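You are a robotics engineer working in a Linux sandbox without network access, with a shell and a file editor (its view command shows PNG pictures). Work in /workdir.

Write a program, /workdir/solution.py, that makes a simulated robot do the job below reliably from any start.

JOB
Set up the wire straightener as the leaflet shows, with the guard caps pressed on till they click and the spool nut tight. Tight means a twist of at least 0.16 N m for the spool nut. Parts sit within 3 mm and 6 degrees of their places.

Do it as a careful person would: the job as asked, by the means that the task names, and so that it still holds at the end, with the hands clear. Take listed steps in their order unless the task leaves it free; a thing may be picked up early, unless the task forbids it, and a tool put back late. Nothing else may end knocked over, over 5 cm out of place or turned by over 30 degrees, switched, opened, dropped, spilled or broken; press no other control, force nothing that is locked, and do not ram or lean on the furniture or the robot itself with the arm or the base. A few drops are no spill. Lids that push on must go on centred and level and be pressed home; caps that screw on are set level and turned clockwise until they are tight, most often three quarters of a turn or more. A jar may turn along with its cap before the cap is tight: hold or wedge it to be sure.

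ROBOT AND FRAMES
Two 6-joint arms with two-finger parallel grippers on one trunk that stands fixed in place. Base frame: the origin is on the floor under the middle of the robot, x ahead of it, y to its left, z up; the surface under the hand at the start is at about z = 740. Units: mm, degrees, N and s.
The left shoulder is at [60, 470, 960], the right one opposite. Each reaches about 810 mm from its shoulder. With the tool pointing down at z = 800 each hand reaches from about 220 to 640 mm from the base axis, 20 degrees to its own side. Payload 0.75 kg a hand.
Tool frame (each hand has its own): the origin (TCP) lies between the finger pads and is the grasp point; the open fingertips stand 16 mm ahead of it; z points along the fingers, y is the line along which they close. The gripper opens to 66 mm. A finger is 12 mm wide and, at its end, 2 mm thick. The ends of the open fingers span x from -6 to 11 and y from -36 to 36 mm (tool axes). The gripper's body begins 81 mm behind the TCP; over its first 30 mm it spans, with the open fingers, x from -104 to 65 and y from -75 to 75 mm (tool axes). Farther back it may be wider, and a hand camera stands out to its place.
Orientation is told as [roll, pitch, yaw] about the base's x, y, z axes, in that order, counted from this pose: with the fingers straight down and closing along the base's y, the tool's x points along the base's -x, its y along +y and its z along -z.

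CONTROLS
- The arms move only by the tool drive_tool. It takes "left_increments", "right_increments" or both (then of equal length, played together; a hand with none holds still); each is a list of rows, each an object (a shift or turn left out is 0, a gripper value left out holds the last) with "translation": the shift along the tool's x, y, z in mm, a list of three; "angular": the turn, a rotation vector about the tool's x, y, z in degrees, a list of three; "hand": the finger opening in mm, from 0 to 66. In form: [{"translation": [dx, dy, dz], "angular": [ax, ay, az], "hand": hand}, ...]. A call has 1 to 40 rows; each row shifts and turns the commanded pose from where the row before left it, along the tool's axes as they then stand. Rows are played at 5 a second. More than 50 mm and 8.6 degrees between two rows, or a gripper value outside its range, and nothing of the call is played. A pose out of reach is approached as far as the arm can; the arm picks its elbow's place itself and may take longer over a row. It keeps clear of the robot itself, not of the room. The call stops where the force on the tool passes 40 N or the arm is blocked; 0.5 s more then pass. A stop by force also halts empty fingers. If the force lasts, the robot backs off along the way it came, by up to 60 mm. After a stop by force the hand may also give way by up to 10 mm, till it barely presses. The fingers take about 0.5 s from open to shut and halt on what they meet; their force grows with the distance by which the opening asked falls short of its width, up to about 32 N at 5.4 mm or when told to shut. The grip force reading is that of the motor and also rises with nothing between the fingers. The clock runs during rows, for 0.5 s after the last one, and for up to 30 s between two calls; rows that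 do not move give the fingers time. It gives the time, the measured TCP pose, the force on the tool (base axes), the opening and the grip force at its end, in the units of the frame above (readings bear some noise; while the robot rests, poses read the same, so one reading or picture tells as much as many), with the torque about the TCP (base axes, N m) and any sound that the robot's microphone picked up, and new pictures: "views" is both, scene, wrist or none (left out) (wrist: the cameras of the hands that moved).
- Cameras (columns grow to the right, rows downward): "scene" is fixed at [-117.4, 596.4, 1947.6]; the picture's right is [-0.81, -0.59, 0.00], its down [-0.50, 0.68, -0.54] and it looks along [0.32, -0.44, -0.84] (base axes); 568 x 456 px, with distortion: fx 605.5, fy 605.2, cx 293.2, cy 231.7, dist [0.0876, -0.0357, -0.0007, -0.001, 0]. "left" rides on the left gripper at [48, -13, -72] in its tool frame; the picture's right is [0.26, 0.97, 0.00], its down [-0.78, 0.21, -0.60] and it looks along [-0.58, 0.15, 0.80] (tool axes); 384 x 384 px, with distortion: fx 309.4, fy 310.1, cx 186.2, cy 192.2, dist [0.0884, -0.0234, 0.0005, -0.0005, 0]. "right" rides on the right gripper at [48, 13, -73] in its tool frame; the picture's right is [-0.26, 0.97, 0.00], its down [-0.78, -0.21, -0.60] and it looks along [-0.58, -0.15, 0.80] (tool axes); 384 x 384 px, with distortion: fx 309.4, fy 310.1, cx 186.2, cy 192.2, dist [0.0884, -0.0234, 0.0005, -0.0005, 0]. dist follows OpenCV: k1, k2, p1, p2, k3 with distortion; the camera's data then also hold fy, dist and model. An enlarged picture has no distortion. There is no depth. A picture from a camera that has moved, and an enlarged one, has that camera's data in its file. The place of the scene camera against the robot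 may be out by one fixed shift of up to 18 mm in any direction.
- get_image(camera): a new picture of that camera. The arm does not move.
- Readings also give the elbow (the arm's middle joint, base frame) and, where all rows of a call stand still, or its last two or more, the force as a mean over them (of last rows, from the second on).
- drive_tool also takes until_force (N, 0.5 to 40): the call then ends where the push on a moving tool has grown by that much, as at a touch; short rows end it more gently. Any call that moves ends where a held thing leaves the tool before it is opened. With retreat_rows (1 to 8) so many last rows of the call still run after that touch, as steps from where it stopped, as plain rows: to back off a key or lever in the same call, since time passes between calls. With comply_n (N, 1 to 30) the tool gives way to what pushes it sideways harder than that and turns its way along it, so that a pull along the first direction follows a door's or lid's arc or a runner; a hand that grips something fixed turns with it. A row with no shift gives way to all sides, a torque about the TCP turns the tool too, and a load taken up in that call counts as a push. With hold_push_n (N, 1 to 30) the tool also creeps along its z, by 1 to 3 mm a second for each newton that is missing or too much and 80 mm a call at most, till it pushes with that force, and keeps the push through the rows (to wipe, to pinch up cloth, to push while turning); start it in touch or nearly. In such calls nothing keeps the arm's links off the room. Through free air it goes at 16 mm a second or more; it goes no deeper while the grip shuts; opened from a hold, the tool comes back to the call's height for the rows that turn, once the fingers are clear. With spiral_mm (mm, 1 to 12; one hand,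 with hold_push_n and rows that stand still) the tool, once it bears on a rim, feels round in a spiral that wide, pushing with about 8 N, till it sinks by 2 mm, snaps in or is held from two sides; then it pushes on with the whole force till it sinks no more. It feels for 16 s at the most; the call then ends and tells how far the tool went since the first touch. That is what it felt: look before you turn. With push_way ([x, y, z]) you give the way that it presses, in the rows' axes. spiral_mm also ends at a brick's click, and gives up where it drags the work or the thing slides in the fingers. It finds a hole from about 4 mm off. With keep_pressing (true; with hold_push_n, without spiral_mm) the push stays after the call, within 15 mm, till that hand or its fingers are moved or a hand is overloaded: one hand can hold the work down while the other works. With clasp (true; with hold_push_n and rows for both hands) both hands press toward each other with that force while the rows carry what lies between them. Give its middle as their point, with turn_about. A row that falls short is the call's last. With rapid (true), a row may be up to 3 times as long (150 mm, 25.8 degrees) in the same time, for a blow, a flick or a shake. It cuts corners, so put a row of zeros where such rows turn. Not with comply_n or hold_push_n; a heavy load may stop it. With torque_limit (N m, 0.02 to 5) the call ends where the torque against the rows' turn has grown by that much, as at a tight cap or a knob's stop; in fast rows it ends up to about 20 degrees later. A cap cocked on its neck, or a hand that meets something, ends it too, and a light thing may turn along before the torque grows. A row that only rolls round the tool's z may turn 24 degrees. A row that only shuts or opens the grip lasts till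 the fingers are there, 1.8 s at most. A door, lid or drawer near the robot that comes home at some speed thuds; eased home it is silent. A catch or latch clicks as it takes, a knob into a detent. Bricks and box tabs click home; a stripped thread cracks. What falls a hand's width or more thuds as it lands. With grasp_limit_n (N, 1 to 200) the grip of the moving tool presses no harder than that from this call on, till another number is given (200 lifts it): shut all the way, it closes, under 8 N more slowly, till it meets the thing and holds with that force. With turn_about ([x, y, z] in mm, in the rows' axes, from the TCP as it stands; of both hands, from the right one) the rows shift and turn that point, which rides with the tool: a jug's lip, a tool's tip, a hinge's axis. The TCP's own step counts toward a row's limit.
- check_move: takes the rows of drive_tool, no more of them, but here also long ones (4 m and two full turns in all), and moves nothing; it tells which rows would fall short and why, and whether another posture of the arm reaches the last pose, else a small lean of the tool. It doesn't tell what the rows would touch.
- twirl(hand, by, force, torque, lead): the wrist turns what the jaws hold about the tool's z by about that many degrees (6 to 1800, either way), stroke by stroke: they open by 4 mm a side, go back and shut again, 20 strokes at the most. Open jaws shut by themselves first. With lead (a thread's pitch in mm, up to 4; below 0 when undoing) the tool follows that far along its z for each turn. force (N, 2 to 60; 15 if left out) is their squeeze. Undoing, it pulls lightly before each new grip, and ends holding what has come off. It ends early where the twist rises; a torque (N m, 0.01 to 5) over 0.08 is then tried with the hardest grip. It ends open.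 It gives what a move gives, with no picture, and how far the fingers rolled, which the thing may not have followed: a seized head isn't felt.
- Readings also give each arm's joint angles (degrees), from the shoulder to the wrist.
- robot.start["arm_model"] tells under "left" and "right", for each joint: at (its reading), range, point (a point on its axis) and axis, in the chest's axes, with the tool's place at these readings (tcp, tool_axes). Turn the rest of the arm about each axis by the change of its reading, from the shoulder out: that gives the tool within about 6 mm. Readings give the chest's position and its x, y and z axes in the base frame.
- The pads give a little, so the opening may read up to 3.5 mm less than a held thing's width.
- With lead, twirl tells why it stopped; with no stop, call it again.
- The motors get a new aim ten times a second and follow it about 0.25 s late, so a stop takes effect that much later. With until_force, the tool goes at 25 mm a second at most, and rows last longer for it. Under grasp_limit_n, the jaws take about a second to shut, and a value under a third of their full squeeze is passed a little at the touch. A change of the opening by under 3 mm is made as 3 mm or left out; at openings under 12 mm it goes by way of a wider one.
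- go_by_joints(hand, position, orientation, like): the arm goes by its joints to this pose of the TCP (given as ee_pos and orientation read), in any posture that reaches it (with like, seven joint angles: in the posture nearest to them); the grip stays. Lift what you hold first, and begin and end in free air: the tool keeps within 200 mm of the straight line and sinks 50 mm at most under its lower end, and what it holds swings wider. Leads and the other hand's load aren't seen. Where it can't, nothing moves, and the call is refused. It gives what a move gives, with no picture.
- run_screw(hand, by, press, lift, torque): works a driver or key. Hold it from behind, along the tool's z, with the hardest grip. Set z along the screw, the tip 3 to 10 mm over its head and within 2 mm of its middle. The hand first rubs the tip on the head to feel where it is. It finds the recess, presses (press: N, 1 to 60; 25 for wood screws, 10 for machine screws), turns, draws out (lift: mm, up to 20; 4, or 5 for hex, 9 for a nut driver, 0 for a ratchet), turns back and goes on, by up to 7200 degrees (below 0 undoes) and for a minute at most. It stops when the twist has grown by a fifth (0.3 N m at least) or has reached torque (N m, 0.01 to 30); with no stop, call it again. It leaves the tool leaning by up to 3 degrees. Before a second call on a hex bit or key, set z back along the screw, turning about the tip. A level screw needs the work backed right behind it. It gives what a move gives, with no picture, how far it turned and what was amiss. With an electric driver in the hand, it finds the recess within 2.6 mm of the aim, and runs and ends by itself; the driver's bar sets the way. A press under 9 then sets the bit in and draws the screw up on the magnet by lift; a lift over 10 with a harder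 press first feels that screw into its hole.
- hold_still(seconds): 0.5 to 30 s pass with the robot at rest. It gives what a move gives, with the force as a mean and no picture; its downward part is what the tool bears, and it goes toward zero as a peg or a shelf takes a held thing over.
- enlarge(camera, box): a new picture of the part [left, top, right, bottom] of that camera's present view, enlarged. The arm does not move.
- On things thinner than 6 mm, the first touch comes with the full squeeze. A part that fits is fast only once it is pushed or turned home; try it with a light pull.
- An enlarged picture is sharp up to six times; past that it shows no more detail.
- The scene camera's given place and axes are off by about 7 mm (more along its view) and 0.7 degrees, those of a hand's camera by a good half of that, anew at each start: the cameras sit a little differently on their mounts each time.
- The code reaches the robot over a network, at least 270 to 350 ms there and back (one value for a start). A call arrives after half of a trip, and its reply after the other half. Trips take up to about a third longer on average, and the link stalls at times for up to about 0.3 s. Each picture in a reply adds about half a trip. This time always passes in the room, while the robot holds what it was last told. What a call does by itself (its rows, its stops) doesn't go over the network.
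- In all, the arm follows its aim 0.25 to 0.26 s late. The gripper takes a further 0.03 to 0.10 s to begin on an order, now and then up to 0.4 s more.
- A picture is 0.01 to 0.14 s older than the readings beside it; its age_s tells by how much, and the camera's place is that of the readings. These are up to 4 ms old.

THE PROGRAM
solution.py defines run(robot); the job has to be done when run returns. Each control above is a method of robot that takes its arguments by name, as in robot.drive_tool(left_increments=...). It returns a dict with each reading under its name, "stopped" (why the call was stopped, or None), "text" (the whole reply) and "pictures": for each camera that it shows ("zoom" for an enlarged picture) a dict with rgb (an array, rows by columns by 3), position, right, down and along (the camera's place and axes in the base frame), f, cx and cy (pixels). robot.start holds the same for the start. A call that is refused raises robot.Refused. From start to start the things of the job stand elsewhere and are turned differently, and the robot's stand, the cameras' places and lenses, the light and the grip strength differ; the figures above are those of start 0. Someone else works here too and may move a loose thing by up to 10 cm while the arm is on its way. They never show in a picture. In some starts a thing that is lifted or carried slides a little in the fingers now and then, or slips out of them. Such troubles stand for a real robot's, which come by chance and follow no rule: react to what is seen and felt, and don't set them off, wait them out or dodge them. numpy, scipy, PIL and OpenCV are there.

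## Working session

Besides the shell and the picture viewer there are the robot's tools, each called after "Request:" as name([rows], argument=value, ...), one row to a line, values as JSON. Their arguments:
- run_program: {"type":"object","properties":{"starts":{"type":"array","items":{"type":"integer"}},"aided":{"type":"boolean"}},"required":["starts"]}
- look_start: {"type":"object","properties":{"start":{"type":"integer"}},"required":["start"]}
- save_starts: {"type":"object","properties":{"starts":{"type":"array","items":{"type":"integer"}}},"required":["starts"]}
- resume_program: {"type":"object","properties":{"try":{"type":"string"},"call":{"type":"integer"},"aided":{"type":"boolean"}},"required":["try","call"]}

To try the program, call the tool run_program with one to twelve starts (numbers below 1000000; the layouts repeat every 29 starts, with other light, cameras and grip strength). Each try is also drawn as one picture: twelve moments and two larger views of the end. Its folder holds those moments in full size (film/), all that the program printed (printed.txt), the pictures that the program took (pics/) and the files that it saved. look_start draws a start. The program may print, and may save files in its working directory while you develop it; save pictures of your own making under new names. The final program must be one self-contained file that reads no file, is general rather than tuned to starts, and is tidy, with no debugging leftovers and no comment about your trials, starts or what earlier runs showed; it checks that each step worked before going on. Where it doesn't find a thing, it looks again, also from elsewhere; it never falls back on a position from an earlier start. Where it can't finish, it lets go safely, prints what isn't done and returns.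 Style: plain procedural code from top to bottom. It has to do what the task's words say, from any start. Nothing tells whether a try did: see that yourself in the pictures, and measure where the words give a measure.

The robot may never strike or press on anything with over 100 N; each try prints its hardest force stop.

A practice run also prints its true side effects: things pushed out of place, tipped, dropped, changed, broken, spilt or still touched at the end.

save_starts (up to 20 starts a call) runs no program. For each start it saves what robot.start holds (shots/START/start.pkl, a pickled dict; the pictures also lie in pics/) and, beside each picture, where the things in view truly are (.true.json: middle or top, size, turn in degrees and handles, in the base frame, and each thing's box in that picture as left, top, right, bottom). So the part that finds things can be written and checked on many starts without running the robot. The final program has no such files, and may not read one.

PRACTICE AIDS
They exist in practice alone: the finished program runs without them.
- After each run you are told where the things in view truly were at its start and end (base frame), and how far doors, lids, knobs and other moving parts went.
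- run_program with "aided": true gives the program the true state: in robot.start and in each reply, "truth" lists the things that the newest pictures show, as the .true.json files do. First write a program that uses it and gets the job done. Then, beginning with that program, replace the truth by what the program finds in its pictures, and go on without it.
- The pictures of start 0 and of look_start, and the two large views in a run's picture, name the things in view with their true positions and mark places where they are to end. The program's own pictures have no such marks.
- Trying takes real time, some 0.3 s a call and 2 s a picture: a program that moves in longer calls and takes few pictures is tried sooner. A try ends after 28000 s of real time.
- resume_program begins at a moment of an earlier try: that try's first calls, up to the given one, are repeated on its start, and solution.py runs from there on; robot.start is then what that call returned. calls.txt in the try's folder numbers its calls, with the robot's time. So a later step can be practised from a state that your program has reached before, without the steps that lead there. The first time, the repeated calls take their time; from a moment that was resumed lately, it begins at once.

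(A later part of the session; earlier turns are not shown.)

```bash
cd /workdir && cat src/f_survey.py src/g_plan.py
```

```text
# ---------------------------------------------------------------- finding things
# An obstacle is an upright block with rounded corners: x, y, yaw, half length, half width, rounding, top.

MAP_CORNER, MAP_STEP, MAP_SHAPE = np.array([150.0, -640.0]), 2.0, (640, 400)
TRUNK = (0, 0, 0, 130, 620, 0, 836)
LIKELY, SURE = 0.88, 1.13
BRASS = ("brass roller", "nut")
LEANS = {"brass roller": (30, 90), "nylon roller": (30, 90), "cap": (30, 90, 150), "ring": (22,), "spool": (14, 90), "nut": (20, 50, 160)}


def block(pose, x, y, hx, hy, rounding, top):
    return (*carry(pose, (x, y, 0))[:2], heading(pose[:, 0]), hx, hy, rounding, top)


def level_gap(pts, blocks):
    """How far points are from each block's outline, seen from above; below zero inside."""
    x, y, yaw, hx, hy, rounding, _ = np.array(blocks, np.float32).T
    dx, dy = np.float32(pts[..., :1]) - x, np.float32(pts[..., 1:2]) - y
    a, b = np.abs(dx * np.cos(yaw) + dy * np.sin(yaw)) - hx, np.abs(dy * np.cos(yaw) - dx * np.sin(yaw)) - hy
    return np.hypot(np.maximum(a, 0), np.maximum(b, 0)) + np.minimum(np.maximum(a, b), 0) - rounding


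def part_block(part):
    pose = part["pose"]
    pts = carry(pose, part_points(part["kind"]))
    if part["kind"] in LATHES and abs(pose[2, 2]) > 0.8:
        return block(pose, 0, 0, 0, 0, np.linalg.norm(pts[:, :2] - pose[:2, 3], axis=1).max(), pts[:, 2].max())
    (x, y), size, angle = cv2.minAreaRect(np.float32(pts[:, :2]))
    return x, y, angle * DEG, size[0] / 2, size[1] / 2, 0, pts[:, 2].max()


def floors():
    """The level tops that a part may lie on."""
    return ([block(board, 0, 0, 120, 120, 0, BOARD) for board in SCENE["boards"]] + [block(SCENE["base"], 0, 0, 160, 45, 0, PLATE)])


def obstacles(without=None):
    base = SCENE["base"]
    out = floors() + [TRUNK] + SCENE["fixtures"] + [part_block(part) for part in SCENE["parts"] if part is not without]
    for x, y, wide, shoulder, _, tip in PEGS:
        out += [block(base, x, y, 0, 0, wide, PLATE + shoulder), block(base, x, y, 0, 0, 5, PLATE + tip)]
    return out


def headroom(poses, opening, blocks):
    """How much room the hand has to spare at each pose. Farther from the fingertips it needs more."""
    hand = hand_points(opening)
    pts = np.float32(poses[:, :3, :3] @ hand.T + poses[:, :3, 3:]).transpose(0, 2, 1)
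    room = 2 * (pts[..., 2] - TABLE)
    for one in blocks:
        low = pts[..., 2] < one[6] + 20
        room[low] = np.minimum(room[low], np.maximum(level_gap(pts[low], [one])[:, 0], 2 * (pts[low][:, 2] - one[6])))
    return (room / (1 + 0.035 * (16.3 - hand[:, 2]))).min(1) - 1.5


def floor_gap(kind, pose):
    """How far a part at this pose is above whatever is under it."""
    pts, tops = carry(pose, part_points(kind)), floors()
    return (pts[:, 2] - np.where(level_gap(pts, tops) < -4, [top[6] for top in tops], TABLE).max(1)).min()


def top_view(pics):
    """The colours of the table from above, cell by cell from the nearest picture, and the cells' places."""
    cols, rows = np.meshgrid(np.arange(MAP_SHAPE[1]), np.arange(MAP_SHAPE[0]))
    cells = np.dstack([MAP_CORNER[0] + cols * MAP_STEP, MAP_CORNER[1] + rows * MAP_STEP, np.full(MAP_SHAPE, BOARD)])
    colours, nearest = np.zeros(cells.shape, np.float32), np.full(MAP_SHAPE, np.inf)
    for pic in pics:
        seen = carry(inv(pic["camera"]), cells)
        uv, far = pixels(pic, seen), np.linalg.norm(seen, axis=2)
        use = in_view(pic, uv) & (seen[..., 2] > 50) & (far < nearest)
        layers = np.dstack(log_colours(pic, 1))
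        wood = (pic["free"] > 0) & (layers[..., 2] > 0.2) & (layers[..., 2] < 0.6)
        layers[..., 0] -= np.median(layers[..., 0][wood]) if wood.any() else 5
        colours[use], nearest[use] = sample(layers, uv)[use], far[use]
    return cells, colours, np.isfinite(nearest)


def find_board(cells, felt, known, side):
    """The pose of the square of felt on one side of the table, or None."""
    vote = np.float32(np.where(felt, 1, -1) * known)
    middle = (MAP_SHAPE[1] / 2, MAP_SHAPE[0] / 2)
    best, most = None, 0.45 * 114 ** 2
    for angle in np.arange(-44, 45, 1.0):
        warp = cv2.getRotationMatrix2D(middle, angle, 1) + [(0, 0, 120), (0, 0, 0)]
        turned = cv2.warpAffine(vote * (cells[..., 1] * side > 0), warp, (MAP_SHAPE[1] + 240, MAP_SHAPE[0]))
        score = 2 * cv2.boxFilter(turned, -1, (114, 114), normalize=False) - cv2.boxFilter(turned, -1, (124, 124), normalize=False)
        _, peak, _, spot = cv2.minMaxLoc(score)
        if peak > most:
            cell = cv2.invertAffineTransform(warp) @ (spot[0] - 0.5, spot[1] - 0.5, 1)
            best, most = flat_pose(*(MAP_CORNER + cell * MAP_STEP), BOARD, angle * DEG), peak
    return best


def map_table(pics):
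    """Finds the boards with their rack and rails, the leaflet, and the bare table. Tells whether both boards were seen."""
    cells, colours, known = top_view(pics)
    bright, red, yellow = np.moveaxis(colours, -1, 0)
    grey = known & (np.abs(red) < 0.13) & (np.abs(yellow - 0.05) < 0.13)
    boards = [find_board(cells, grey & (bright < -0.12), known, side) for side in (1, -1)]
    if any(board is None for board in boards):
        return False
    SCENE["boards"] = boards
    fixtures = [block(boards[0], -75, -52.5, 17, 60, 0, 763), (400, boards[1][1, 3] - 500, 0, 900, 200, 0, 2000)]
    fixtures += [block(boards[1], 80, y, 41, 6, 0, 761) for y in (-42, 42)]
    front = min(board[0, 3] for board in boards)
    _, felt_red, felt_yellow = np.median(colours[known & (level_gap(cells, floors()[:2]).min(2) < -20)], 0)
    red, yellow = red - felt_red, yellow - felt_yellow
    paper = known & (np.abs(red) < 0.08) & (np.abs(yellow + 0.02) < 0.09) & (bright > -0.6)
    paper &= (level_gap(cells, floors()).min(2) > 15) & (cells[..., 0] > front) & (np.abs(cells[..., 1]) < 420)
    _, labels, stats, _ = cv2.connectedComponentsWithStats(cv2.morphologyEx(np.uint8(paper), cv2.MORPH_OPEN, np.ones((4, 4), np.uint8)))
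    leaflet = cells[np.isin(labels, 1 + np.flatnonzero(stats[1:, 4] > 900))]
    for y in np.unique(leaflet[:, 1] // 40) * 40 + 20:
        foot = leaflet[np.abs(leaflet[:, 1] - y) <= 20, 0].min()
        fixtures += [(foot + 200 + back, y, 0, 200, 20, 0, top) for back, top in ((0, 860), (30, 1015))]
    wood = known & (yellow > 0.09) & (yellow - 1.2 * red < 0.32) & (red > 0) & (cells[..., 0] > front - 200)
    room = cv2.distanceTransform(cv2.medianBlur(np.uint8(wood), 7), cv2.DIST_L2, 5) * MAP_STEP
    SCENE.update(fixtures=fixtures, spots=cells[::8, ::8][room[::8, ::8] > 36] - (0, 0, BOARD - TABLE))
    return True


def tinted(pic, kind, blur=1.0):
    """The pixels that have the colour of this kind of part."""
    bright, red, yellow = log_colours(pic, blur)
    if kind in ("nylon roller", "cap", "spool"):
        tone = bright - yellow if kind == "nylon roller" else bright + np.maximum(red, 0)
        small = np.uint8(cv2.resize(np.where(pic["free"] > 0, tone, np.median(tone[pic["free"] > 0])), (48, 48), interpolation=cv2.INTER_AREA) * 40)
        tone = tone - cv2.resize(cv2.medianBlur(small, 31 if kind == "spool" else 15), tone.shape[::-1]) / 40
        mask = (tone > 0.28) & (yellow < 0.2) if kind == "nylon roller" else (tone < -0.6) & (yellow < 0.35) & (yellow > -0.2) & (red > -0.2)
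        mask |= (kind == "spool") & (yellow - 1.2 * red > 0.38)
    elif kind == "guard":
        mask = (red > 0.4) & (red < 0.8) & (yellow > 0.45) & (yellow - 1.2 * red < 0.38)
    else:
        mask = yellow < -0.25 if kind == "guide" else red > 0.8 if kind == "ring" else yellow - 1.2 * red > 0.38
    return np.uint8(mask & (pic["free"] > 0))


def blobs(pic, kind):
    """The places where a picture shows a patch with the colour and about the size of this kind of part."""
    mask = cv2.morphologyEx(tinted(pic, kind), cv2.MORPH_OPEN, np.ones((3, 3), np.uint8))
    join = 21 if kind == "guard" else 5
    count, labels = cv2.connectedComponents(cv2.morphologyEx(mask, cv2.MORPH_CLOSE, np.ones((join, join), np.uint8)))
    width = SIZES[kind][3]
    height = {"guide": 780, "guard": 765, "spool": 770}.get(kind, 757)
    found = []
    for label in range(1, count):
        uv = np.argwhere(labels == label)[:, ::-1]
        place = ground(pic, uv.mean(0), height)
        scale = carry(inv(pic["camera"]), place)[2] / pic["f"]
        short, long = np.sort(cv2.minAreaRect(np.float32(uv))[1]) * scale
        area = len(uv) * scale ** 2 / width ** 2
        shaped = area > 1 and short < 100 if kind == "guard" else 0.3 < area < 3 and short > 0.4 * width and long < 2.6 * width
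        whole = in_view(pic, np.vstack([uv + step for step in ((3, 0), (-3, 0), (0, 3), (0, -3))])).all()
        if shaped and 150 < place[0] < 900 and abs(place[1]) < 640:
            found.append({"place": place, "whole": whole, "spread": ground(pic, uv, height)})
    return found


def resting(kind, rot, place):
    """The pose of a part that is turned so and lies on whatever is under the place."""
    pose = frame(rot[:3, :3], place)
    return shift(0, 0, -floor_gap(kind, pose)) @ pose


def guesses(kind, blob):
    """The poses in which the part may be lying where a blob was seen, the usual one first."""
    place = blob["place"]
    if kind == "guard":
        (x, y), size, angle = cv2.minAreaRect(np.float32(blob["spread"][:, :2]))
        pose = flat_pose(x, y, 764, angle * DEG + (size[1] > size[0]) * np.pi / 2)
        return [pose @ shift(along * max(0, 168 - max(size)) / 2, 0, dz) for dz in (0, -16) for along in (0, -1, 1)]
    if kind == "guide":
        flat = [resting(kind, spin(2, yaw) @ spin(1, np.pi / 2), place) @ shift(0, 0, -14) for yaw in np.arange(12) * 30 * DEG]
        return [flat_pose(place[0], place[1], 762, yaw) for yaw in np.arange(90, 270, 20) * DEG] + flat
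    rots = [np.eye(4)] + [spin(0, np.pi)] * (kind not in EITHER_WAY_UP)
    for lean in LEANS[kind]:
        yaws = np.arange(0, 180 if kind in EITHER_WAY_UP else 360, 22.5) if lean == 90 else np.arange(0, 360, 45 if lean > 20 else 72)
        rots += [spin(2, yaw * DEG) @ spin(1, lean * DEG) for yaw in yaws]
    return [resting(kind, rot, place) for rot in rots]


def overlap(pic, mask, kind, pose):
    """How well a part's outline at this pose agrees with the patch of its colour, from 0 to 1."""
    shape = np.zeros_like(mask)
    cv2.fillConvexPoly(shape, cv2.convexHull(np.int32(project(pic, carry(pose, part_points(kind)[:30 if kind == "guide" else None])))), 1)
    shape &= pic["free"]
    near = cv2.dilate(shape, np.ones((25, 25), np.uint8))
    return (shape & mask).sum() / max((shape | (mask & near)).sum(), 1)


def read_part(kind, pic, poses):
    """The best fit of a part to a picture of it, starting from each of these poses. Level poses are preferred."""
    model, mask = part_model(kind), tinted(pic, kind, 2)
    reach = (20 if kind == "spool" else 10) * pic["f"] / np.linalg.norm(poses[0][:3, 3] - pic["camera"][:3, 3])
    fits = []
    for pose in poses:
        level = np.abs(pose[2, :3]).max() > 0.999
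        found = fit([(pic, model)], seek(pic, model, pose, reach), np.r_[6, 6, 6, 0.012 + 0.2 * (np.abs(pose[2, :3]) if level else np.ones(3))], 12)
        found["worth"] = found["score"] + 0.2 * overlap(pic, mask, kind, found["pose"]) + 0.2 * np.log(np.clip(found["count"], 1, 150) / 100) + 0.15 * level
        fits.append(found)
        if len(fits) > 1 and max(found["worth"] for found in fits) > SURE:
            break
    best = max(fits, key=lambda found: found["worth"])
    pose = best["pose"]
    if kind in LATHES and abs(pose[2, 2]) < 0.999:
        pose = pose @ spin(2, heading(pose[2]))
    return {"kind": kind, "pose": pose, "worth": best["worth"], "seat": None}


def middle(part):
    return carry(part["pose"], (0, 0, 16 * (part["kind"] == "guide")))


def forget(parts):
    SCENE["parts"] = [part for part in SCENE["parts"] if not any(part is other for other in parts)]


def loose_parts(kind):
    """The known parts of a kind that are not in place yet, the surest first."""
    return sorted((part for part in SCENE["parts"] if part["kind"] == kind and part["seat"] is None), key=lambda part: -part["worth"])


def scan(arm, kinds, wanted):
    """Looks for new parts of these kinds, at the places that are wanted, from where the hand is. Gives the picture."""
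    view = snap(arm)
    for kind in kinds:
        for blob in blobs(view, kind):
            uv = tuple(project(view, blob["place"]))
            outlines = [cv2.convexHull(np.float32(project(view, carry(part["pose"], part_points(part["kind"]))))) for part in SCENE["parts"]]
            near = [part for part, outline in zip(SCENE["parts"], outlines) if cv2.pointPolygonTest(outline, uv, True) > -5]
            if any(part["worth"] > SURE - 0.08 for part in near) or not wanted(blob["place"]) or not (blob["whole"] or kind == "guard"):
                continue
            pic = snap(arm, blob["place"], SIZES[kind][0] * 1.2 + 18)
            part = max((read_part(alike, pic, guesses(alike, blob)) for alike in (BRASS if kind in BRASS else [kind])), key=lambda part: part["worth"])
            trace("scan", pic["id"], kind, part["kind"], np.round(middle(part)), round(slant(part["pose"]) / DEG), "%.2f" % part["worth"])
            if part["worth"] > max([LIKELY] + [other["worth"] for other in near]):
                forget(near)
                SCENE["parts"].append(part)
    return view


def survey():
    """Maps the table and notes the parts on and round the boards. Tells whether the map is complete."""
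    pics = []
    for more in ((0, 0, 0), (50, 60, 40)):
        for arm, kinds in zip(ARMS.values(), (("spool", "ring", "guide", "nut", "cap"), ("guard", "brass roller", "nylon roller"))):
            for x, y, tilt in ((330, 380, -15), (470, 380, -15), (470, 180, -15), (330, 180, -15), (280, 40, -15), (400, 0, 0)):
                place = np.add((x, y, 1000), more) * (1, arm["side"], 1)
                travel(arm, within_reach(arm, shift(*place) @ hand_pose(0, tilt * DEG)), 66)
                pics.append(scan(arm, kinds, lambda spot: y > 100 < spot[1] * arm["side"] and spot[0] < SCENE["base"][0, 3] + 230))
            park(arm)
        if map_table(pics):
            return True
    return False


def search(kind, near):
    """Looks over the table, outward from a place, until a loose part of this kind is known. Gives it, or None."""
    xs = SCENE["boards"][0][0, 3] + np.array([-130, 0, 130])
    targets = sorted((np.array([x, y, BOARD]) for x in xs for y in range(-480, 481, 160)), key=lambda p: np.linalg.norm(p - near))
    for target, pitch in [(near, 25)] + [(target, pitch) for pitch in (20, 42) for target in targets]:
        if loose_parts(kind):
            break
        arm = take_turn(ARMS["left" if target[1] > 0 else "right"])
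        travel(arm, within_reach(arm, aim(arm, target, outward(arm, target), pitch * DEG, 290)), 66)
        scan(arm, [kind], lambda place: level_gap(place, [b for b in SCENE["fixtures"] if b[6] > 800]).min() > 0)
    return (loose_parts(kind) or [None])[0]


# ---------------------------------------------------------------- planning how to carry a part
# A grip is the tool's pose in a part's frame: one of the part's symmetries, then a hold.
# Costs add up the risks of a carry: a straight elbow, little room, a steep tilt, a shallow hold.

PAD = 2.75
FINGER_GAP = 3.5
# how far above its seat a part meets its peg or slot, and the heights to which it may be lowered before it is let go, pressed or turned
ENTRY = {"guide": (11, [0]), "brass roller": (17.9, [0, 4, 8]), "nylon roller": (17.9, [0, 4, 8]), "guard": (16, [0, 4]),
         "cap": (10, [3]), "ring": (59, [0, 10, 20, 32]), "spool": (49, [0, 10, 20]), "nut": (15, [10])}


def symmetries(kind):
    turns = spin(2, np.arange(0, 360, 12 if kind in LATHES else 180) * DEG)
    return np.concatenate([turns, spin(0, np.pi) @ turns]) if kind in EITHER_WAY_UP else turns


def holds(kind):
    """The holds on a part, with its width and a cost for each."""
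    _, low, _, width, height = SIZES[kind]
    if kind == "guard":
        places = [(shift(x, 0, 0), lean, width, abs(x) / 25 + abs(lean) / 5) for x in (-36, -18, 0, 18, 36) for lean in (-12, -8, 0, 8, 12)]
    elif kind == "guide":
        places = [(shift(0, 0, height) @ spin(2, np.pi / 2), 0, 8, 0), (shift(0, 0, height), 0, width, 0.3)]
    else:
        places = [(shift(0, 0, height), 0, width, 0)]
    tilts = np.arange(-180, 180, 6) if kind != "guard" else np.arange(-36, 37, 6)
    depths = ((-1.5, 4), (1.5, 2.5), (4, 0.7), (7.5, 0))[kind != "guide":]
    options = [(place @ spin(0, lean * DEG) @ hand_pose(0, tilt * DEG) @ shift(-PAD, 0, depth - 16.3), across, cost + shallow)
               for place, lean, across, cost in places for tilt in tilts for depth, shallow in depths]
    return [np.array(column) for column in zip(*options)]


def grip_costs(arm, part, pose, rise, options, tilt=40):
    """What each hold costs on a part at this pose, with room to rise from there, and the best symmetry for it."""
    frames, widths, own = options
    poses = pose @ symmetries(part["kind"])[:, None] @ frames
    costs = np.full(poses.shape[:2], np.inf)
    usable = poses[..., 2, 2] < -0.55
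    usable[usable] = reachable(arm, poses[usable]) & reachable(arm, shift(0, 0, rise) @ poses[usable])
    blocks = [one for one in obstacles(part) if level_gap(pose[:3, 3], [one]) < (260 if one[6] > 800 else 150)]
    for width in np.unique(widths):
        use = usable & (widths == width)
        if use.any():
            q = tool_angles(arm, poses[use]) / DEG
            spare = headroom(poses[use], min(66, width + 2 * FINGER_GAP), blocks)
            costs[use] = (np.where(spare > 0, 4 / (1 + np.abs(spare)), np.inf) + np.maximum(0, (64 - q[:, 2]) / 14) ** 2
                          + ((np.pi - slant(poses[use])) / (tilt * DEG)) ** 2 + (q[:, 3] / 60) ** 2 + (q[:, 5] / 150) ** 2
                          + np.minimum(1, np.abs(q - arm["q"] / DEG).max(1) / 20))
    return costs.min(0) + own / 2, costs.argmin(0)


def grounded(part):
    """A loose part's pose, moved up or down onto what it lies on, unless something holds it higher."""
    above = floor_gap(part["kind"], part["pose"])
    return shift(0, 0, -above * (above < 8 and (part["kind"] != "guide" or above > -7))) @ part["pose"]


def free_spots(part):
    """A few places on the bare table with room for a part: some between the arms, some near the part."""
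    spots = SCENE["spots"]
    spots = spots[level_gap(spots, obstacles(part)).min(1) > SIZES[part["kind"]][0] + 22]
    far = np.linalg.norm(spots[:, None] - [arm["shoulder"] for arm in ARMS.values()], axis=2)
    chosen = []
    for rank in (far.max(1), np.abs(far.min(1) - 500) + np.linalg.norm(spots - part["pose"][:3, 3], axis=1) / 3):
        for _ in range(min(4, len(spots))):
            chosen.append(spots[np.argmin(rank + sum(999 * (np.linalg.norm(spots - spot, axis=1) < 55) for spot in chosen))])
    return chosen


def stopovers(part):
    """Poses in which a part can be set down on the table, to be taken again in another way or by the other hand."""
    kind = part["kind"]
    yaws = np.arange(0, 180 if kind in EITHER_WAY_UP + ("guard",) else 360, 60) * DEG
    rots = [np.eye(4)] * (kind in LATHES)
    if kind in ("guard", "guide") or slant(part["pose"]) > 1 and (kind not in EITHER_WAY_UP or slant(part["pose"]) < 2.1):
        rots += list(spin(2, yaws) @ spin(1, np.pi / 2 * (kind != "guard")))
    on_rails = kind == "guard" and np.linalg.norm(carry(inv(SCENE["boards"][1]), part["pose"][:3, 3]) - (80, 0, 15)) < 10
    nearer = [shift(*-25 * SCENE["boards"][1][:3, 0]) @ part["pose"]] * int(on_rails)
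    return nearer + [resting(kind, rot, spot) for spot in free_spots(part) for rot in rots]


def plan(part, seat, doubt):
    """The first carry on the cheapest way to a seat, or None. Doubt shuffles the costs, to try other holds."""
    kind, base = part["kind"], SCENE["base"]
    options = holds(kind)
    entry, lifts = ENTRY[kind]
    stations = [{"pose": grounded(part), "seat": None, "lift": 0}] + [{"pose": base @ seat, "seat": seat, "lift": lift} for lift in lifts]
    goals = np.arange(1, len(stations))
    for more in (False, True):
        if more:
            slots = [shift(x, y, 0) for x, y in SLOTS if kind == "guide" and not taken(shift(x, y, 0), part)]
            stations += [{"pose": base @ slot, "seat": slot, "lift": 0} for slot in slots]
            stations += [{"pose": pose, "seat": None, "lift": 0} for pose in stopovers(part)]
        for station in stations:
            if "costs" not in station:
                rise, tilt = (30, 40) if station["seat"] is None else (entry + 15 - station["lift"], 19 if kind == "cap" else 32)
                both = [grip_costs(arm, part, shift(0, 0, station["lift"]) @ station["pose"], rise, options, tilt) for arm in ARMS.values()]
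                station["costs"], station["turns"] = (np.concatenate(column) for column in zip(*both))
                station["costs"] += max(0, station["lift"] - lifts[0]) / (entry / 2) + doubt
        costs = np.array([station["costs"] for station in stations])
        steps = 3 + np.array([(row + costs).min(1) for row in costs])
        left = np.where(np.isin(np.arange(len(stations)), goals), 0, np.inf)
        for _ in range(3):
            left = np.minimum(left, (steps + left).min(1))
        stop = 1 + np.argmin((steps[0] + left)[1:])
        if steps[0, stop] + left[stop] < costs[0].min() + costs[goals].min() + 9:
            break
    total = steps[0, stop] + left[stop]
    if np.isinf(total):
        return None
    choice = np.argmin(costs[0] + costs[stop])
    hand, hold = divmod(choice, len(options[0]))
    grip, put = (symmetries(kind)[stations[k]["turns"][choice]] @ options[0][hold] for k in (0, stop))
    return dict(stations[stop], arm=list(ARMS.values())[hand], grip=grip, put=put, width=options[1][hold], cost=total)


def taken(seat, part):
    """Whether another part is on this seat."""
    return any(other is not part and other["seat"] is not None and np.allclose(other["seat"], seat) for other in SCENE["parts"])
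```

```bash
cd /workdir && cat src/h_act.py
```

```text
# ---------------------------------------------------------------- taking, carrying and placing

PITCH = 1.25
TIGHT = 0.18


def raised(pose, height):
    return shift(0, 0, height) @ pose


def off(arm, goal):
    """Where the fingers are, counted from a goal."""
    return tool_pose(arm)[:3, 3] - goal[:3, 3]


def close_up(arm, part):
    return snap(arm, middle(part), SIZES[part["kind"]][0] * 1.2 + 14)


def examine(arm, part):
    """Reads a loose part's pose from close by. Tells whether it is still about where it was."""
    kind, pic = part["kind"], close_up(arm, part)
    found = read_part(kind, pic, [part["pose"]] + (guesses(kind, {"place": middle(part)}) if kind in LATHES else []))
    trace("examine", pic["id"], kind, "%.2f" % found["worth"], np.round(middle(found) - middle(part), 1), round(slant(found["pose"]) / DEG), "gap %.1f" % floor_gap(kind, found["pose"]))
    if found["worth"] > LIKELY - 0.12:
        part.update(found)
    return found["worth"] > LIKELY - 0.12


def approach(part, seat, failures):
    """Brings a hand over a part and plans its carry from what is seen there. Gives the plan, or None."""
    doubt = SCENE["dice"].random(2 * len(holds(part["kind"])[0])) * min(failures, 3)
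    for look in range(3):
        move = plan(part, seat, doubt)
        if move is None:
            trace("NO PLAN")
            return None
        arm, over = take_turn(move["arm"]), raised(part["pose"] @ move["grip"], 36 if part["kind"] == "spool" else 28)
        step = gap(tool_pose(arm), over)
        if look and np.linalg.norm(step[:3]) < 16 and np.linalg.norm(step[3:]) < 20 * DEG:
            break
        travel(arm, over, 66)
        if not examine(arm, part):
            return None
    trace("plan", arm["hand"], "%.1f" % move["cost"], "tilt %.0f > %.0f" % tuple(180 - slant(p) / DEG for p in (over, move["pose"] @ move["put"])), "lift", move["lift"], "seat" if move["seat"] is not None else np.round(move["pose"][:3, 3]))
    return move


def take(arm, part, move):
    """Closes the fingers on a part and lifts it, noting its pose in the tool's frame. Tells whether it is held."""
    grip, opening = part["pose"] @ move["grip"], move["width"] + 2 * FINGER_GAP
    tips = carry(grip, finger_corners(opening, 1, 16.3))[:, 2].min()
    clear = raised(grip, np.clip(carry(part["pose"], part_points(part["kind"]))[:, 2].max() + 4 - tips, 4, 24))
    straight(arm, clear, opening=opening)
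    settle(arm, clear, (1.5, 3), 3)
    straight(arm, grip, pace=6, free=False)
    settle(arm, grip, (1.5, 1.3), 2)
    trace("take", np.round(off(arm, grip), 1), end=" ")
    move["held"] = inv(tool_pose(arm)) @ part["pose"]
    move["held"][1, 3] = inv(move["grip"])[1, 3]
    set_fingers(arm, 0, 2)
    SCENE["load"] = arm, part, move
    trace("width %.1f" % (arm["width"] - move["width"]))
    if not holding(arm, move):
        let_go(arm, opening)
        return False
    straight(arm, raised(grip, 30), pace=8, free=False)
    return holding(arm, move)


def holding(arm, move):
    return -3.8 < arm["width"] - move["width"] < 1.5


def let_go(arm, opening, rise=28):
    set_fingers(arm, opening, 2)
    SCENE["load"] = None
    straight(arm, raised(tool_pose(arm), rise), pace=8, free=False)


def see_held(arm, part, move):
    """Looks where the held part is in the fingers, as it may have slid. Tells whether it was seen there."""
    tool, model = tool_pose(arm), part_model(part["kind"])
    part["pose"] = tool @ move["held"]
    pic = close_up(arm, part)
    found = fit([(pic, model)], part["pose"], [1, 1, 1, 0.03, 0.03, 0.03], pic["f"] / 80)
    for twist in (0, -10, 10, -25, 25) if found["score"] < 0.68 else ():
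        start = seek(pic, model, tool @ shift(PAD, 0, 10) @ spin(1, twist * DEG) @ shift(-PAD, 0, -10) @ move["held"], pic["f"] / 12)
        other = fit([(pic, model)], start, [3, 3, 3, 0.1, 0.1, 0.1], 12)
        found = other if other["score"] > found["score"] + 0.03 else found
    trace("held", pic["id"], "%.2f" % found["score"], np.round((inv(tool) @ found["pose"] - move["held"])[:3, 3], 1), np.round(move["held"][:3, :3] @ gap(part["pose"], found["pose"])[3:] / DEG, 1))
    if found["score"] > 0.5:
        part["pose"], move["held"] = found["pose"], inv(tool) @ found["pose"]
    return found["score"] > 0.5


def move_base(pose):
    """Notes a new pose of the base, and of all that is on it."""
    SCENE["base"] = pose
    for part in SCENE["parts"]:
        if part["seat"] is not None:
            part["pose"] = pose @ part["seat"]


def check_base(arm, carried=None):
    """Fits the base anew from where the hand is. Tells whether nothing in the picture speaks against its noted pose."""
    pic, base = snap(arm), SCENE["base"]
    if carried:
        cover(pic, carry(carried["pose"], part_points(carried["kind"])), 3)
    found = fit([(pic, base_edges)], base, [2, 2, 1, 0.005, 0.005, 0.015], 8, levelled(base))
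    if found["score"] < 0.62:
        other = see_base(pic)
        found = other if other["score"] > 0.66 and other["count"] > 80 else found
    trace("base", pic["id"], "%.2f %.0f" % (found["score"], found["count"]), np.round(gap(SCENE["base"], found["pose"]) / np.r_[1, 1, 1, DEG, DEG, DEG], 1))
    if found["score"] > 0.58 and found["count"] > 45 and abs(found["pose"][2, 3] - PLATE) < 4.5:
        move_base(found["pose"])
    return found["score"] > 0.5 or found["count"] == 0


def locate_base(arm, carried):
    """Makes sure where the base is, looking from higher up if need be. Tells whether it was found."""
    if check_base(arm, carried) or carried["kind"] == "guard":
        return True
    back, found = tool_pose(arm), find_base(arm)
    if found:
        move_base(levelled(found["pose"]))
    travel(arm, raised(back, 40))
    return found is not None


def feel_in(arm, goal, entry, lift, patience):
    """Lowers a held part over its peg or into its slot, circling where it sticks. Tells whether it got down.
    It gives up after as many rounds as its patience, unless the part has begun to go in."""
    ready = raised(goal, entry + 3)
    straight(arm, ready, pace=6)
    settle(arm, ready, (0.9, 1.5), 3)
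    trace("ready", np.round(off(arm, ready), 1))
    lead = np.zeros(3)
    for rounds, radius in enumerate((0, 0, 0.8, 1.5, 2.2, 1.2, 3), 1):
        angles = np.linspace(0, 2 * np.pi, 12 if radius else 3)
        lead[2] = min(off(arm, goal)[2], entry) - 0.5
        poses = frame(pos=lead + radius * np.c_[np.cos(angles), np.sin(angles), 0 * angles]) @ goal
        reply = follow(arm, tool_angles(arm, poses), free=False, push=np.minimum(np.arange(len(poses)) * 1.5, 3))
        trace("feel", radius, np.round(off(arm, raised(goal, entry)), 1), arm["force"])
        if lift + 1.5 < off(arm, goal)[2] < entry - 3:
            reply = straight(arm, raised(goal, lift), pace=5, free=False)
            trace("down", np.round(off(arm, raised(goal, lift)), 1), arm["force"])
        height = off(arm, goal)[2]
        if height < lift + 2 or reply["stopped"] or rounds >= patience and height > entry - 1.2:
            break
        lead[:2] = np.clip(lead[:2] - 0.7 * (off(arm, goal)[:2] - (radius, 0)) / (1 + radius / 2), -3.5, 3.5)
    return off(arm, goal)[2] < lift + 2 and np.linalg.norm(off(arm, goal)[:2]) < 4


def work_down(arm, goal, entry, lift):
    """Feels for the way in at the goal, then at spots round it. Tells whether the held part got down."""
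    for k, spot in enumerate(((0, 0), (0, 1.8), (0, -1.8), (1.6, 0), (-1.6, 0), (1.4, 2.6), (-1.4, 2.6), (-1.4, -2.6), (1.4, -2.6))):
        if feel_in(arm, shift(*SCENE["base"][:3, :2] @ spot) @ goal, entry, lift, 3 if k else 4):
            return True
        if off(arm, goal)[2] < entry - 4 or arm["width"] < 3:
            break
        straight(arm, raised(tool_pose(arm), entry + 3 - off(arm, goal)[2]), pace=6, free=False)
    return False


def press_home(arm):
    """Pushes a held cap down on its post, harder and harder, until it is heard to snap on. Tells whether it was."""
    SCENE["sounds"], last, start = [], False, tool_pose(arm)
    for push in (8, 12, 16, 20, 25):
        goal = raised(start, off(arm, start)[2] - 2.5)
        reply = follow(arm, tool_angles(arm, np.array([goal] * 3)), free=False, push=push - np.array([4, 1, 1]))
        miss = off(arm, start)
        trace("press", push, np.round(miss, 1), arm["force"], reply.get("heard"))
        if last or reply["stopped"] or np.linalg.norm(miss[:2]) > 4.5 or miss[2] < -10:
            break
        last = snapped()
    follow(arm, [arm["q"]], free=False, push=4)
    return snapped()


def snapped():
    """Whether the last sound was that of a cap going on, not coming off."""
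    return SCENE["sounds"][-1:] in (["snap"], ["click"])


def put_on(arm, part, move):
    """Carries a held part to its seat and lets it go there. Tells whether it went on."""
    kind, seat = part["kind"], move["seat"]
    entry, turned = ENTRY[kind][0], seat @ move["put"] @ inv(move["grip"])
    tries = 0
    for _ in range(5):
        goal = SCENE["base"] @ turned @ inv(move["held"])
        if tries == 2 or not workable(arm, part, raised(goal, move["lift"])):
            return False
        if not travel(arm, raised(goal, entry + 15)) or not holding(arm, move) or not see_held(arm, part, move) or not locate_base(arm, part):
            return False
        goal = SCENE["base"] @ turned @ inv(move["held"])
        if np.linalg.norm(off(arm, raised(goal, entry + 15))) > 10 or not workable(arm, part, raised(goal, move["lift"])):
            continue
        if work_down(arm, goal, entry, move["lift"]) and (kind != "cap" or press_home(arm)):
            let_go(arm, move["width"] + 2 * FINGER_GAP)
            part.update(seat=seat, pose=SCENE["base"] @ seat)
            return True
        straight(arm, raised(tool_pose(arm), entry + 15 - off(arm, goal)[2]), pace=6, free=False)
        tries += 1
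    return False


def workable(arm, part, pose):
    """Whether the hand can go to a pose that differs a little from the planned one."""
    q = tool_angles(arm, pose)
    fine = (q > JOINT_LOW - 5 * DEG).all() and (q < JOINT_HIGH + 2 * DEG).all() and headroom(pose[None], arm["width"], obstacles(part))[0] > -2.5
    if not fine: trace("UNWORKABLE", np.round(q / DEG), headroom(pose[None], arm["width"], obstacles(part)))
    return fine


def set_down(arm, part, move, poses):
    """Carries a held part to the first of these poses on the table that the hand gets to, and lets it go there."""
    for pose in poses:
        goal = pose @ inv(move["held"])
        if travel(arm, raised(goal, 20)) or not holding(arm, move):
            break
        SCENE["spots"] = SCENE["spots"][np.linalg.norm(SCENE["spots"] - pose[:3, 3], axis=1) > 50]
    if holding(arm, move):
        see_held(arm, part, move)
        above = floor_gap(part["kind"], goal @ move["held"])
        goal = raised(goal, -above * (above < 8))
        straight(arm, raised(goal, 5), pace=6)
        straight(arm, raised(goal, -1.5), pace=3, free=False)
        trace("set down", np.round(off(arm, goal), 1))
    part["pose"] = tool_pose(arm) @ move["held"]
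    let_go(arm, move["width"] + 2 * FINGER_GAP)


def put_aside(arm, part, move):
    """Sets a held part down on the handiest free spot, the way up that it would have on its seat."""
    kind = part["kind"]
    options = [inv(move["held"])[None], np.array([move["width"]]), np.zeros(1)]
    poses = [resting(kind, flat_pose(0, 0, 0, heading(move["pose"][:, 0]) + yaw * DEG), spot) for spot in free_spots(part) for yaw in (0, -45, 45)]
    costs, turns = np.hstack([grip_costs(arm, part, pose, 30, options) for pose in poses])
    best = np.argmin(costs)
    trace("put aside", costs[best])
    set_down(arm, part, move, [poses[best] @ symmetries(kind)[int(turns[best])]] * int(np.isfinite(costs[best])) + [move["from"]])


def height_on_seat(arm, part, heights):
    """Looks how far above its seat a part is, starting from these heights; None where it is not on its peg."""
    set_fingers(arm, 66)
    seated = SCENE["base"] @ part["seat"]
    pic, model = snap(arm, carry(seated, UP * (np.mean(heights) + 16 * (part["kind"] == "guide"))), SIZES[part["kind"]][0] * 1.2 + 14), part_model(part["kind"])
    fits = [fit([(pic, model)], raised(seated, height), [0.7, 0.7, 3, 0.03, 0.03, 0.02], pic["f"] / 50) for height in heights]
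    found = max(fits, key=lambda one: one["score"])
    step = gap(seated, found["pose"])
    trace("placed", pic["id"], "%.2f" % found["score"], np.round(step / np.r_[1, 1, 1, DEG, DEG, DEG], 1))
    part["pose"] = found["pose"] if found["score"] > 0.5 else part["pose"]
    return step[2] if found["score"] > 0.5 and np.linalg.norm(step[:2]) < 4 else None


def in_place(arm, part):
    """Checks that a part that was let go has come to sit on its seat. The nut need only be on its thread."""
    if part["kind"] == "cap":
        return snapped()
    set_fingers(arm, 66)
    check_base(arm)
    height = height_on_seat(arm, part, (5, 10) if part["kind"] == "nut" else (0, 5, 10))
    return height is not None and height < (13 if part["kind"] == "nut" else 2.8)


def install(kind, seat):
    """Brings a part of this kind onto a seat, by way of the table if need be. Gives the part, or None."""
    last = SCENE["boards"][kind in ("guard", "brass roller", "nylon roller")][:3, 3]
    part, failures = None, 0
    for _ in range(12):
        if not any(part is known for known in SCENE["parts"]):
            part = search(kind, last)
        if part is None or failures > 6:
            return None
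        last, move = middle(part), approach(part, seat, failures)
        if move is None:
            forget([part])
            failures += 1
            continue
        arm, move["from"] = move["arm"], grounded(part)
        if not take(arm, part, move):
            failures += 1
        elif move["seat"] is None:
            set_down(arm, part, move, [move["pose"] @ move["put"] @ inv(move["grip"]), move["from"]])
        elif not put_on(arm, part, move):
            failures += 1
            if arm["width"] > 3:
                put_aside(arm, part, move)
            else:
                last, SCENE["load"] = np.r_[tool_pose(arm)[:2, 3], BOARD], None
                forget([part])
        elif not in_place(arm, part):
            failures += 1
            part["seat"] = None
        elif np.allclose(move["seat"], seat):
            return part
    return None


# ---------------------------------------------------------------- the nut

def stroke_poses(arm, nut):
    """The tool's poses, in the base's frame from the nut's middle, for the longest clockwise stroke with little tilt."""
    best, most = None, 0
    for tilt in range(0, 49, 4):
        poses = shift(0, 0, 3) @ hand_pose(outward(arm, middle(nut)) + np.arange(120, -121, -6) * DEG, tilt * DEG) @ shift(-PAD, 0, 4.5 - 16.3)
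        seated = shift(*carry(SCENE["base"], nut["seat"][:3, 3])) @ poses
        good = reachable(arm, seated) & reachable(arm, raised(seated, 25)) & (headroom(seated, 39, obstacles(nut)) > 0.5)
        ends = np.flatnonzero(np.diff(np.r_[0, good, 0])).reshape(-1, 2)
        for first, last in ends:
            if (last - first - 6) / (1 + (tilt / 25) ** 2) > most:
                best, most = poses[first:last], (last - first - 6) / (1 + (tilt / 25) ** 2)
    return most, best


def tighten(nut):
    """Turns the nut down in strokes until it sits on the spool and has twice held out against more than enough twist."""
    choices = [stroke_poses(arm, nut) for arm in ARMS.values()]
    arm, (worth, poses) = max(zip(ARMS.values(), choices), key=lambda choice: choice[1][0])
    if worth == 0:
        return False
    take_turn(arm)
    sweep = 6 * (len(poses) - 1)
    trace("strokes", arm["hand"], sweep, "tilt", round(180 - slant(poses[0]) / DEG))
    height, stops, misses = 10, 0, 0
    for _ in range(14):
        travel(arm, shift(*middle(nut)) @ raised(poses[len(poses) // 2], 24), 66)
        check_base(arm)
        seen = height_on_seat(arm, nut, (height - 1.5, height + 1.5))
        height = height if seen is None else seen
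        if stops > 1 and height < 4.5 or misses > 2:
            break
        centre = middle(nut) + (seen is None) * height * UP
        travel(arm, shift(*centre) @ raised(poses[0], 18), 39)
        for stroke in range(int(np.ceil(np.clip(height / PITCH / 2, 1.3, 2) * 360 / sweep))):
            path = shift(*centre) @ poses
            if stroke:
                follow(arm, tool_angles(arm, path[::-1]), free=False)
            else:
                straight(arm, path[0], pace=6, free=False)
            settle(arm, path[0], (1.5, 1.5), 2)
            end = turn_nut(arm, path)
            set_fingers(arm, 39, 2)
            stops, misses = (stops + 1) * (end == "tight"), (misses + 1) * (end == "lost")
            if end != "free":
                break
            sunk = 0.85 * PITCH * sweep / 360 * (height > 1)
            height, centre = height - sunk, centre - sunk * UP
        straight(arm, raised(tool_pose(arm), 22), pace=8, free=False)
    return stops > 1 and height < 4.5


def turn_nut(arm, path):
    """One stroke. Tells how it ended: the nut ran "free", was "tight", or the hold on it was "lost"."""
    set_fingers(arm, 0, 2)
    if not -4 < arm["width"] - SIZES["nut"][3] < 1.5:
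        trace("NUT MISSED", arm["width"])
        return "lost"
    reply = follow(arm, tool_angles(arm, path[1:]), free=False, push=1, torque_limit=TIGHT)
    trace("stroke", arm["width"], np.round(off(arm, path[-1]), 1), reply.get("heard"))
    return "free" if not reply["stopped"] else "tight" if "torque" in reply["stopped"] else "lost"
```

```bash
cd /workdir && cat src/i_base.py src/x_main.py src/y_dev.py; cat build.sh
```

```text
# ---------------------------------------------------------------- drawing the base within reach
# The arms are stiff enough to slide the base only toward their own shoulder or away from it.

HANDLES = np.array([(*place, 24) for place in [SPINDLE] + POSTS] + [(*place, 23) for place in BACK_PINS[1:]])
FRICTION_RADIUS = 125.0


def reach_cost(bases):
    """How hard the seats are to reach with the base at each of these poses. Guides and guard can only be held in a few planes."""
    def nearest(pts, arms):
        return np.min([np.linalg.norm(carry(bases, pts) - arm["shoulder"], axis=2).min(1) for arm in arms], 0)

    guide = hand_pose(np.array([[0], [90], [180], [270]]) * DEG, np.array([0, 24, 48]) * DEG)[..., :3, 2].reshape(-1, 3)
    guard = (spin(0, np.array([[-10], [10]]) * DEG) @ hand_pose(0, np.array([-30, 0, 30]) * DEG))[..., :3, 2].reshape(-1, 3)
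    beyond = [(nearest([(x, y, HAND)], ARMS.values()) - 600) / 50 for x, y in SLOTS + POSTS + [SPINDLE]]
    beyond += [(nearest((x, y, 18) - HAND * guide, ARMS.values()) - 535) / 19 for x, y in SLOTS]
    beyond += [(nearest((32, 0, 45) - HAND * guard, [ARMS["right"]]) - 560) / 19]
    return (np.maximum(beyond, 0) ** 2).sum(0)


def base_room(bases):
    """The least distance between the base's outline at each of these poses and the things round it."""
    outline = carry(bases, np.vstack(box_edges(0, 0, 0, 160, 45, ANY, 18))[:, :3])
    things = floors()[:2] + SCENE["fixtures"] + [part_block(part) for part in SCENE["parts"] if part["seat"] is None]
    room = outline[..., 0].min(1) - min(board[0, 3] for board in SCENE["boards"]) + 255
    return np.min([room] + [level_gap(outline, [one]).min((1, 2)) for one in things if level_gap(SCENE["base"][:3, 3], [one]) < 300], 0)


def slides(bases, room):
    """Where bases get to when a hand draws or pushes a peg: the arm, the peg, the poses, and which of them have room."""
    for arm in ARMS.values():
        for handle in HANDLES:
            for step, count in ((20, 4), (-20, 2)):
                poses, fine = bases, True
                for _ in range(count):
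                    peg = carry(poses, [handle])[:, 0]
                    way = (arm["shoulder"] - peg) * (1, 1, 0)
                    lever = np.cross(peg - poses[:, :3, 3], unit(way))[:, 2] / FRICTION_RADIUS
                    move = step / (1 + lever ** 2)
                    poses = frame(pos=unit(way) * move[:, None]) @ poses @ spin(2, move * lever / FRICTION_RADIUS)
                    fine = fine & (np.linalg.norm(way, axis=1) - min(step, 0) < 715) & (base_room(poses) > room)
                    yield arm, handle, poses, fine


def best_slide(first):
    """The first of a few slides that make the seats much easier to reach and keep the base near its first pose; or None."""
    def cost(bases):
        moved = inv(first) @ bases
        strayed = np.array([np.linalg.norm(moved[:, :2, 3], axis=1) / 45, np.abs(heading(moved[:, :, 0])) / (27 * DEG)])
        return reach_cost(bases) + (strayed ** 2 / 2 + 2 * np.maximum(strayed - 1, 0)).sum(0)

    bases, room = SCENE["base"][None], min(12, base_room(first[None])[0] - 1)
    best, least, routes = None, cost(bases)[0], [(None, 1.0)]
    trace("cost", least, end=" ")
    for _ in range(5 * (least > 3)):
        ends = {}
        for arm, handle, poses, fine in slides(bases, room):
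            for k, total in zip(np.flatnonzero(fine), cost(poses[fine])):
                slide, effort = routes[k][0] or (arm, handle, poses[k]), routes[k][1] + 1.5
                cell = (*np.round(poses[k, :2, 3] / 20), round(heading(poses[k, :, 0]) / (7 * DEG)))
                if cell not in ends or total < ends[cell][0]:
                    ends[cell] = total, poses[k], (slide, effort)
                if total + effort < least:
                    best, least, bp = slide, total + effort, poses[k]
        if not ends or least < effort + 2:
            break
        _, bases, routes = zip(*ends.values())
        bases = np.array(bases)
    trace("better place", best is not None and (round(least, 1), np.round(gap(first, best[2]) / np.r_[1, 1, 1, DEG, DEG, DEG]), np.round(gap(first, bp) / np.r_[1, 1, 1, DEG, DEG, DEG])))
    return best


def drag_base(arm, handle, target):
    """Takes the base by a post or by the spindle and slides it along the table. Tells whether it got hold."""
    peg, options = {"kind": "cap", "pose": shift(*carry(SCENE["base"], handle))}, holds("cap")
    step = carry(target, handle) - peg["pose"][:3, 3]
    costs, turns = grip_costs(arm, peg, peg["pose"], 40, options)
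    grips = peg["pose"] @ symmetries("cap")[turns] @ options[0]
    costs[~reachable(arm, shift(*step) @ grips)] = np.inf
    grip = grips[np.argmin(costs)]
    trace("drag", arm["hand"], handle, step, costs.min(), round(180 - slant(grip) / DEG))
    if np.isinf(costs.min()) or not travel(take_turn(arm), raised(grip, 45), 26):
        return False
    settle(arm, raised(grip, 45), (1.5, 3), 2)
    straight(arm, grip, pace=6, free=False)
    set_fingers(arm, 0, 2)
    held, goal, lead = arm["width"] > 6, shift(*step) @ grip, np.zeros(3)
    inward = unit((arm["shoulder"] - goal[:3, 3]) * (1, 1, 0))
    for _ in range(2 * held):
        reply = straight(arm, shift(*lead) @ goal, pace=5, free=False)
        trace("dragged", np.round(off(arm, goal), 1), arm["force"], arm["width"])
        lead = -inward * np.clip(off(arm, goal) @ inward, -15, 15)
        if reply["stopped"] or np.linalg.norm(lead) < 4:
            break
    straight(arm, tool_pose(arm), free=False)
    let_go(arm, 26, 45)
    found = find_base(arm)
    if found:
        move_base(levelled(found["pose"]))
    return held and found is not None


def draw_base_near():
    """Slides the base a little where some of its seats are at the edge of the arms' reach."""
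    first = SCENE["base"]
    for _ in range(6):
        slide = best_slide(first)
        if slide is None or not drag_base(*slide):
            break


# ---------------------------------------------------------------- the job

STEPS = ([("guide", shift(x, y, 0)) for x, y in SLOTS]
         + [("brass roller", shift(x, y, 21.8)) for x, y in BACK_PINS] + [("nylon roller", shift(x, y, 21.8)) for x, y in FRONT_PINS]
         + [("guard", shift(32, 0, 35.2))] + [("cap", shift(x, y, 46.2)) for x, y in POSTS]
         + [(kind, shift(*SPINDLE, z)) for kind, z in (("ring", 5), ("spool", 27), ("nut", 52))])


def assemble(robot, steps):
    """Does the leaflet's steps in order and strikes each off the list once it is done. Tells whether the nut ended tight."""
    wake(robot)
    if not learn_arms() or not survey():
        print("The base or the boards with the parts were not found.")
        return False
    draw_base_near()
    # The farther slot comes first: the nearer one may be needed to pass its guide from hand to hand.
    steps[:2] = sorted(steps[:2], key=lambda step: -np.linalg.norm((SCENE["base"] @ step[1])[:3, 3] - ARMS["left"]["shoulder"]))
    while steps:
        trace("=====", steps[0][0], steps[0][1][:3, 3])
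        part = install(*steps[0])
        if part is None:
            trace("FAILED")
            return False
        del steps[0]
    return tighten(part)


def withdraw():
    """Sets down what a hand still holds and takes both hands out of the way."""
    if SCENE["load"]:
        put_aside(*SCENE["load"])
    for arm in ARMS.values():
        park(arm)


def run(robot):
    steps, tight = list(STEPS), False
    try:
        tight = assemble(robot, steps)
    except robot.Refused as refusal:
        print("Stopped by a refused command:", refusal)
    try:
        withdraw()
    except robot.Refused as refusal:
        print("The hands could not be withdrawn:", refusal)
    undone = [kind + " not fitted" for kind, _ in steps] + ["spool nut not tight"] * (not tight)
    trace("END", undone)
    print("Not done: " + ", ".join(undone) + "." if undone else "The wire straightener is set up.")


# ---- DEV
import pickle, time, traceback, os
LOG = []
_tf = open("trace.txt", "w") if __name__ != "sol" else __import__("sys").stdout
def trace(*a, end="\n"):
    print("[%d %.0f]" % (len(LOG), _clock[0]), *a, file=_tf, flush=True, end=end)
_clock = [0]
_call = call
TRUTH = {}
def call(control, **options):
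    reply = _call(control, **options)
    _clock[0] = reply.get("clock", _clock[0])
    if "truth" in reply: TRUTH["now"] = reply["truth"]
    LOG.append((control, options, {k: v for k, v in reply.items() if k != "pictures"},
                {h: {k: np.copy(a[k]) for k in ("q", "sag", "sense", "offset", "bend", "command") if k in a} for h, a in ARMS.items()}))
    if reply.get("stopped"): trace("STOPPED", control, reply["stopped"][:90])
    if "out of reach" in reply["text"]: trace("SHORT", reply["text"].split("out of reach")[1][38:130].split("\n")[0])
    if reply.get("heard"): trace("HEARD", reply["heard"])
    return reply
_snap = snap
PICS = []
def snap(arm, *a, **k):
    pic = _snap(arm, *a, **k)
    pic["id"] = len(PICS)
    PICS.append({"call": len(LOG), "hand": arm["hand"], "rgb": np.uint8(np.clip(pic["rgb"], 0, 255)), "f": pic["f"], "c": pic["c"], "camera": pic["camera"], "tool": tool_pose(arm),
                 "width": arm["width"], "base": SCENE["base"], "fits": [], "truth": TRUTH.get("now"), "free": pic["free"]})
    return pic
_fit = fit
def fit(views, *a, **k):
    r = _fit(views, *a, **k)
    for pic, model in views:
        if "id" in pic:
            seen = inv(pic["camera"]) @ r["pose"]
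            keep, uv, _ = view_edges(pic, seen, model(inv(seen)[:3, 3]))
            PICS[pic["id"]]["fits"].append((r["score"], r["pose"], np.float32(uv[keep])))
    return r
_run = run
def run(robot):
    np.set_printoptions(precision=2, suppress=True, linewidth=200)
    t = time.time()
    try:
        _run(robot)
    except Exception:
        traceback.print_exc(file=_tf); print(traceback.format_exc()[-300:])
    finally:
        for p in PICS: p["free"] = np.packbits(p["free"])
        pickle.dump({"log": LOG, "pics": PICS, "arms": ARMS, "scene": {k: v for k, v in SCENE.items() if k != "robot"}}, open("log.pkl", "wb"))
        trace("real", round(time.time() - t))
#!/bin/bash
# usage: build.sh [main file]
cd /workdir; cat src/[a-w]_*.py ${1:-src/x_main.py} src/y_dev.py > solution.py; cp solution.py dev/sol.py; python -m pyflakes solution.py 2>/dev/null; python -m py_compile solution.py
```

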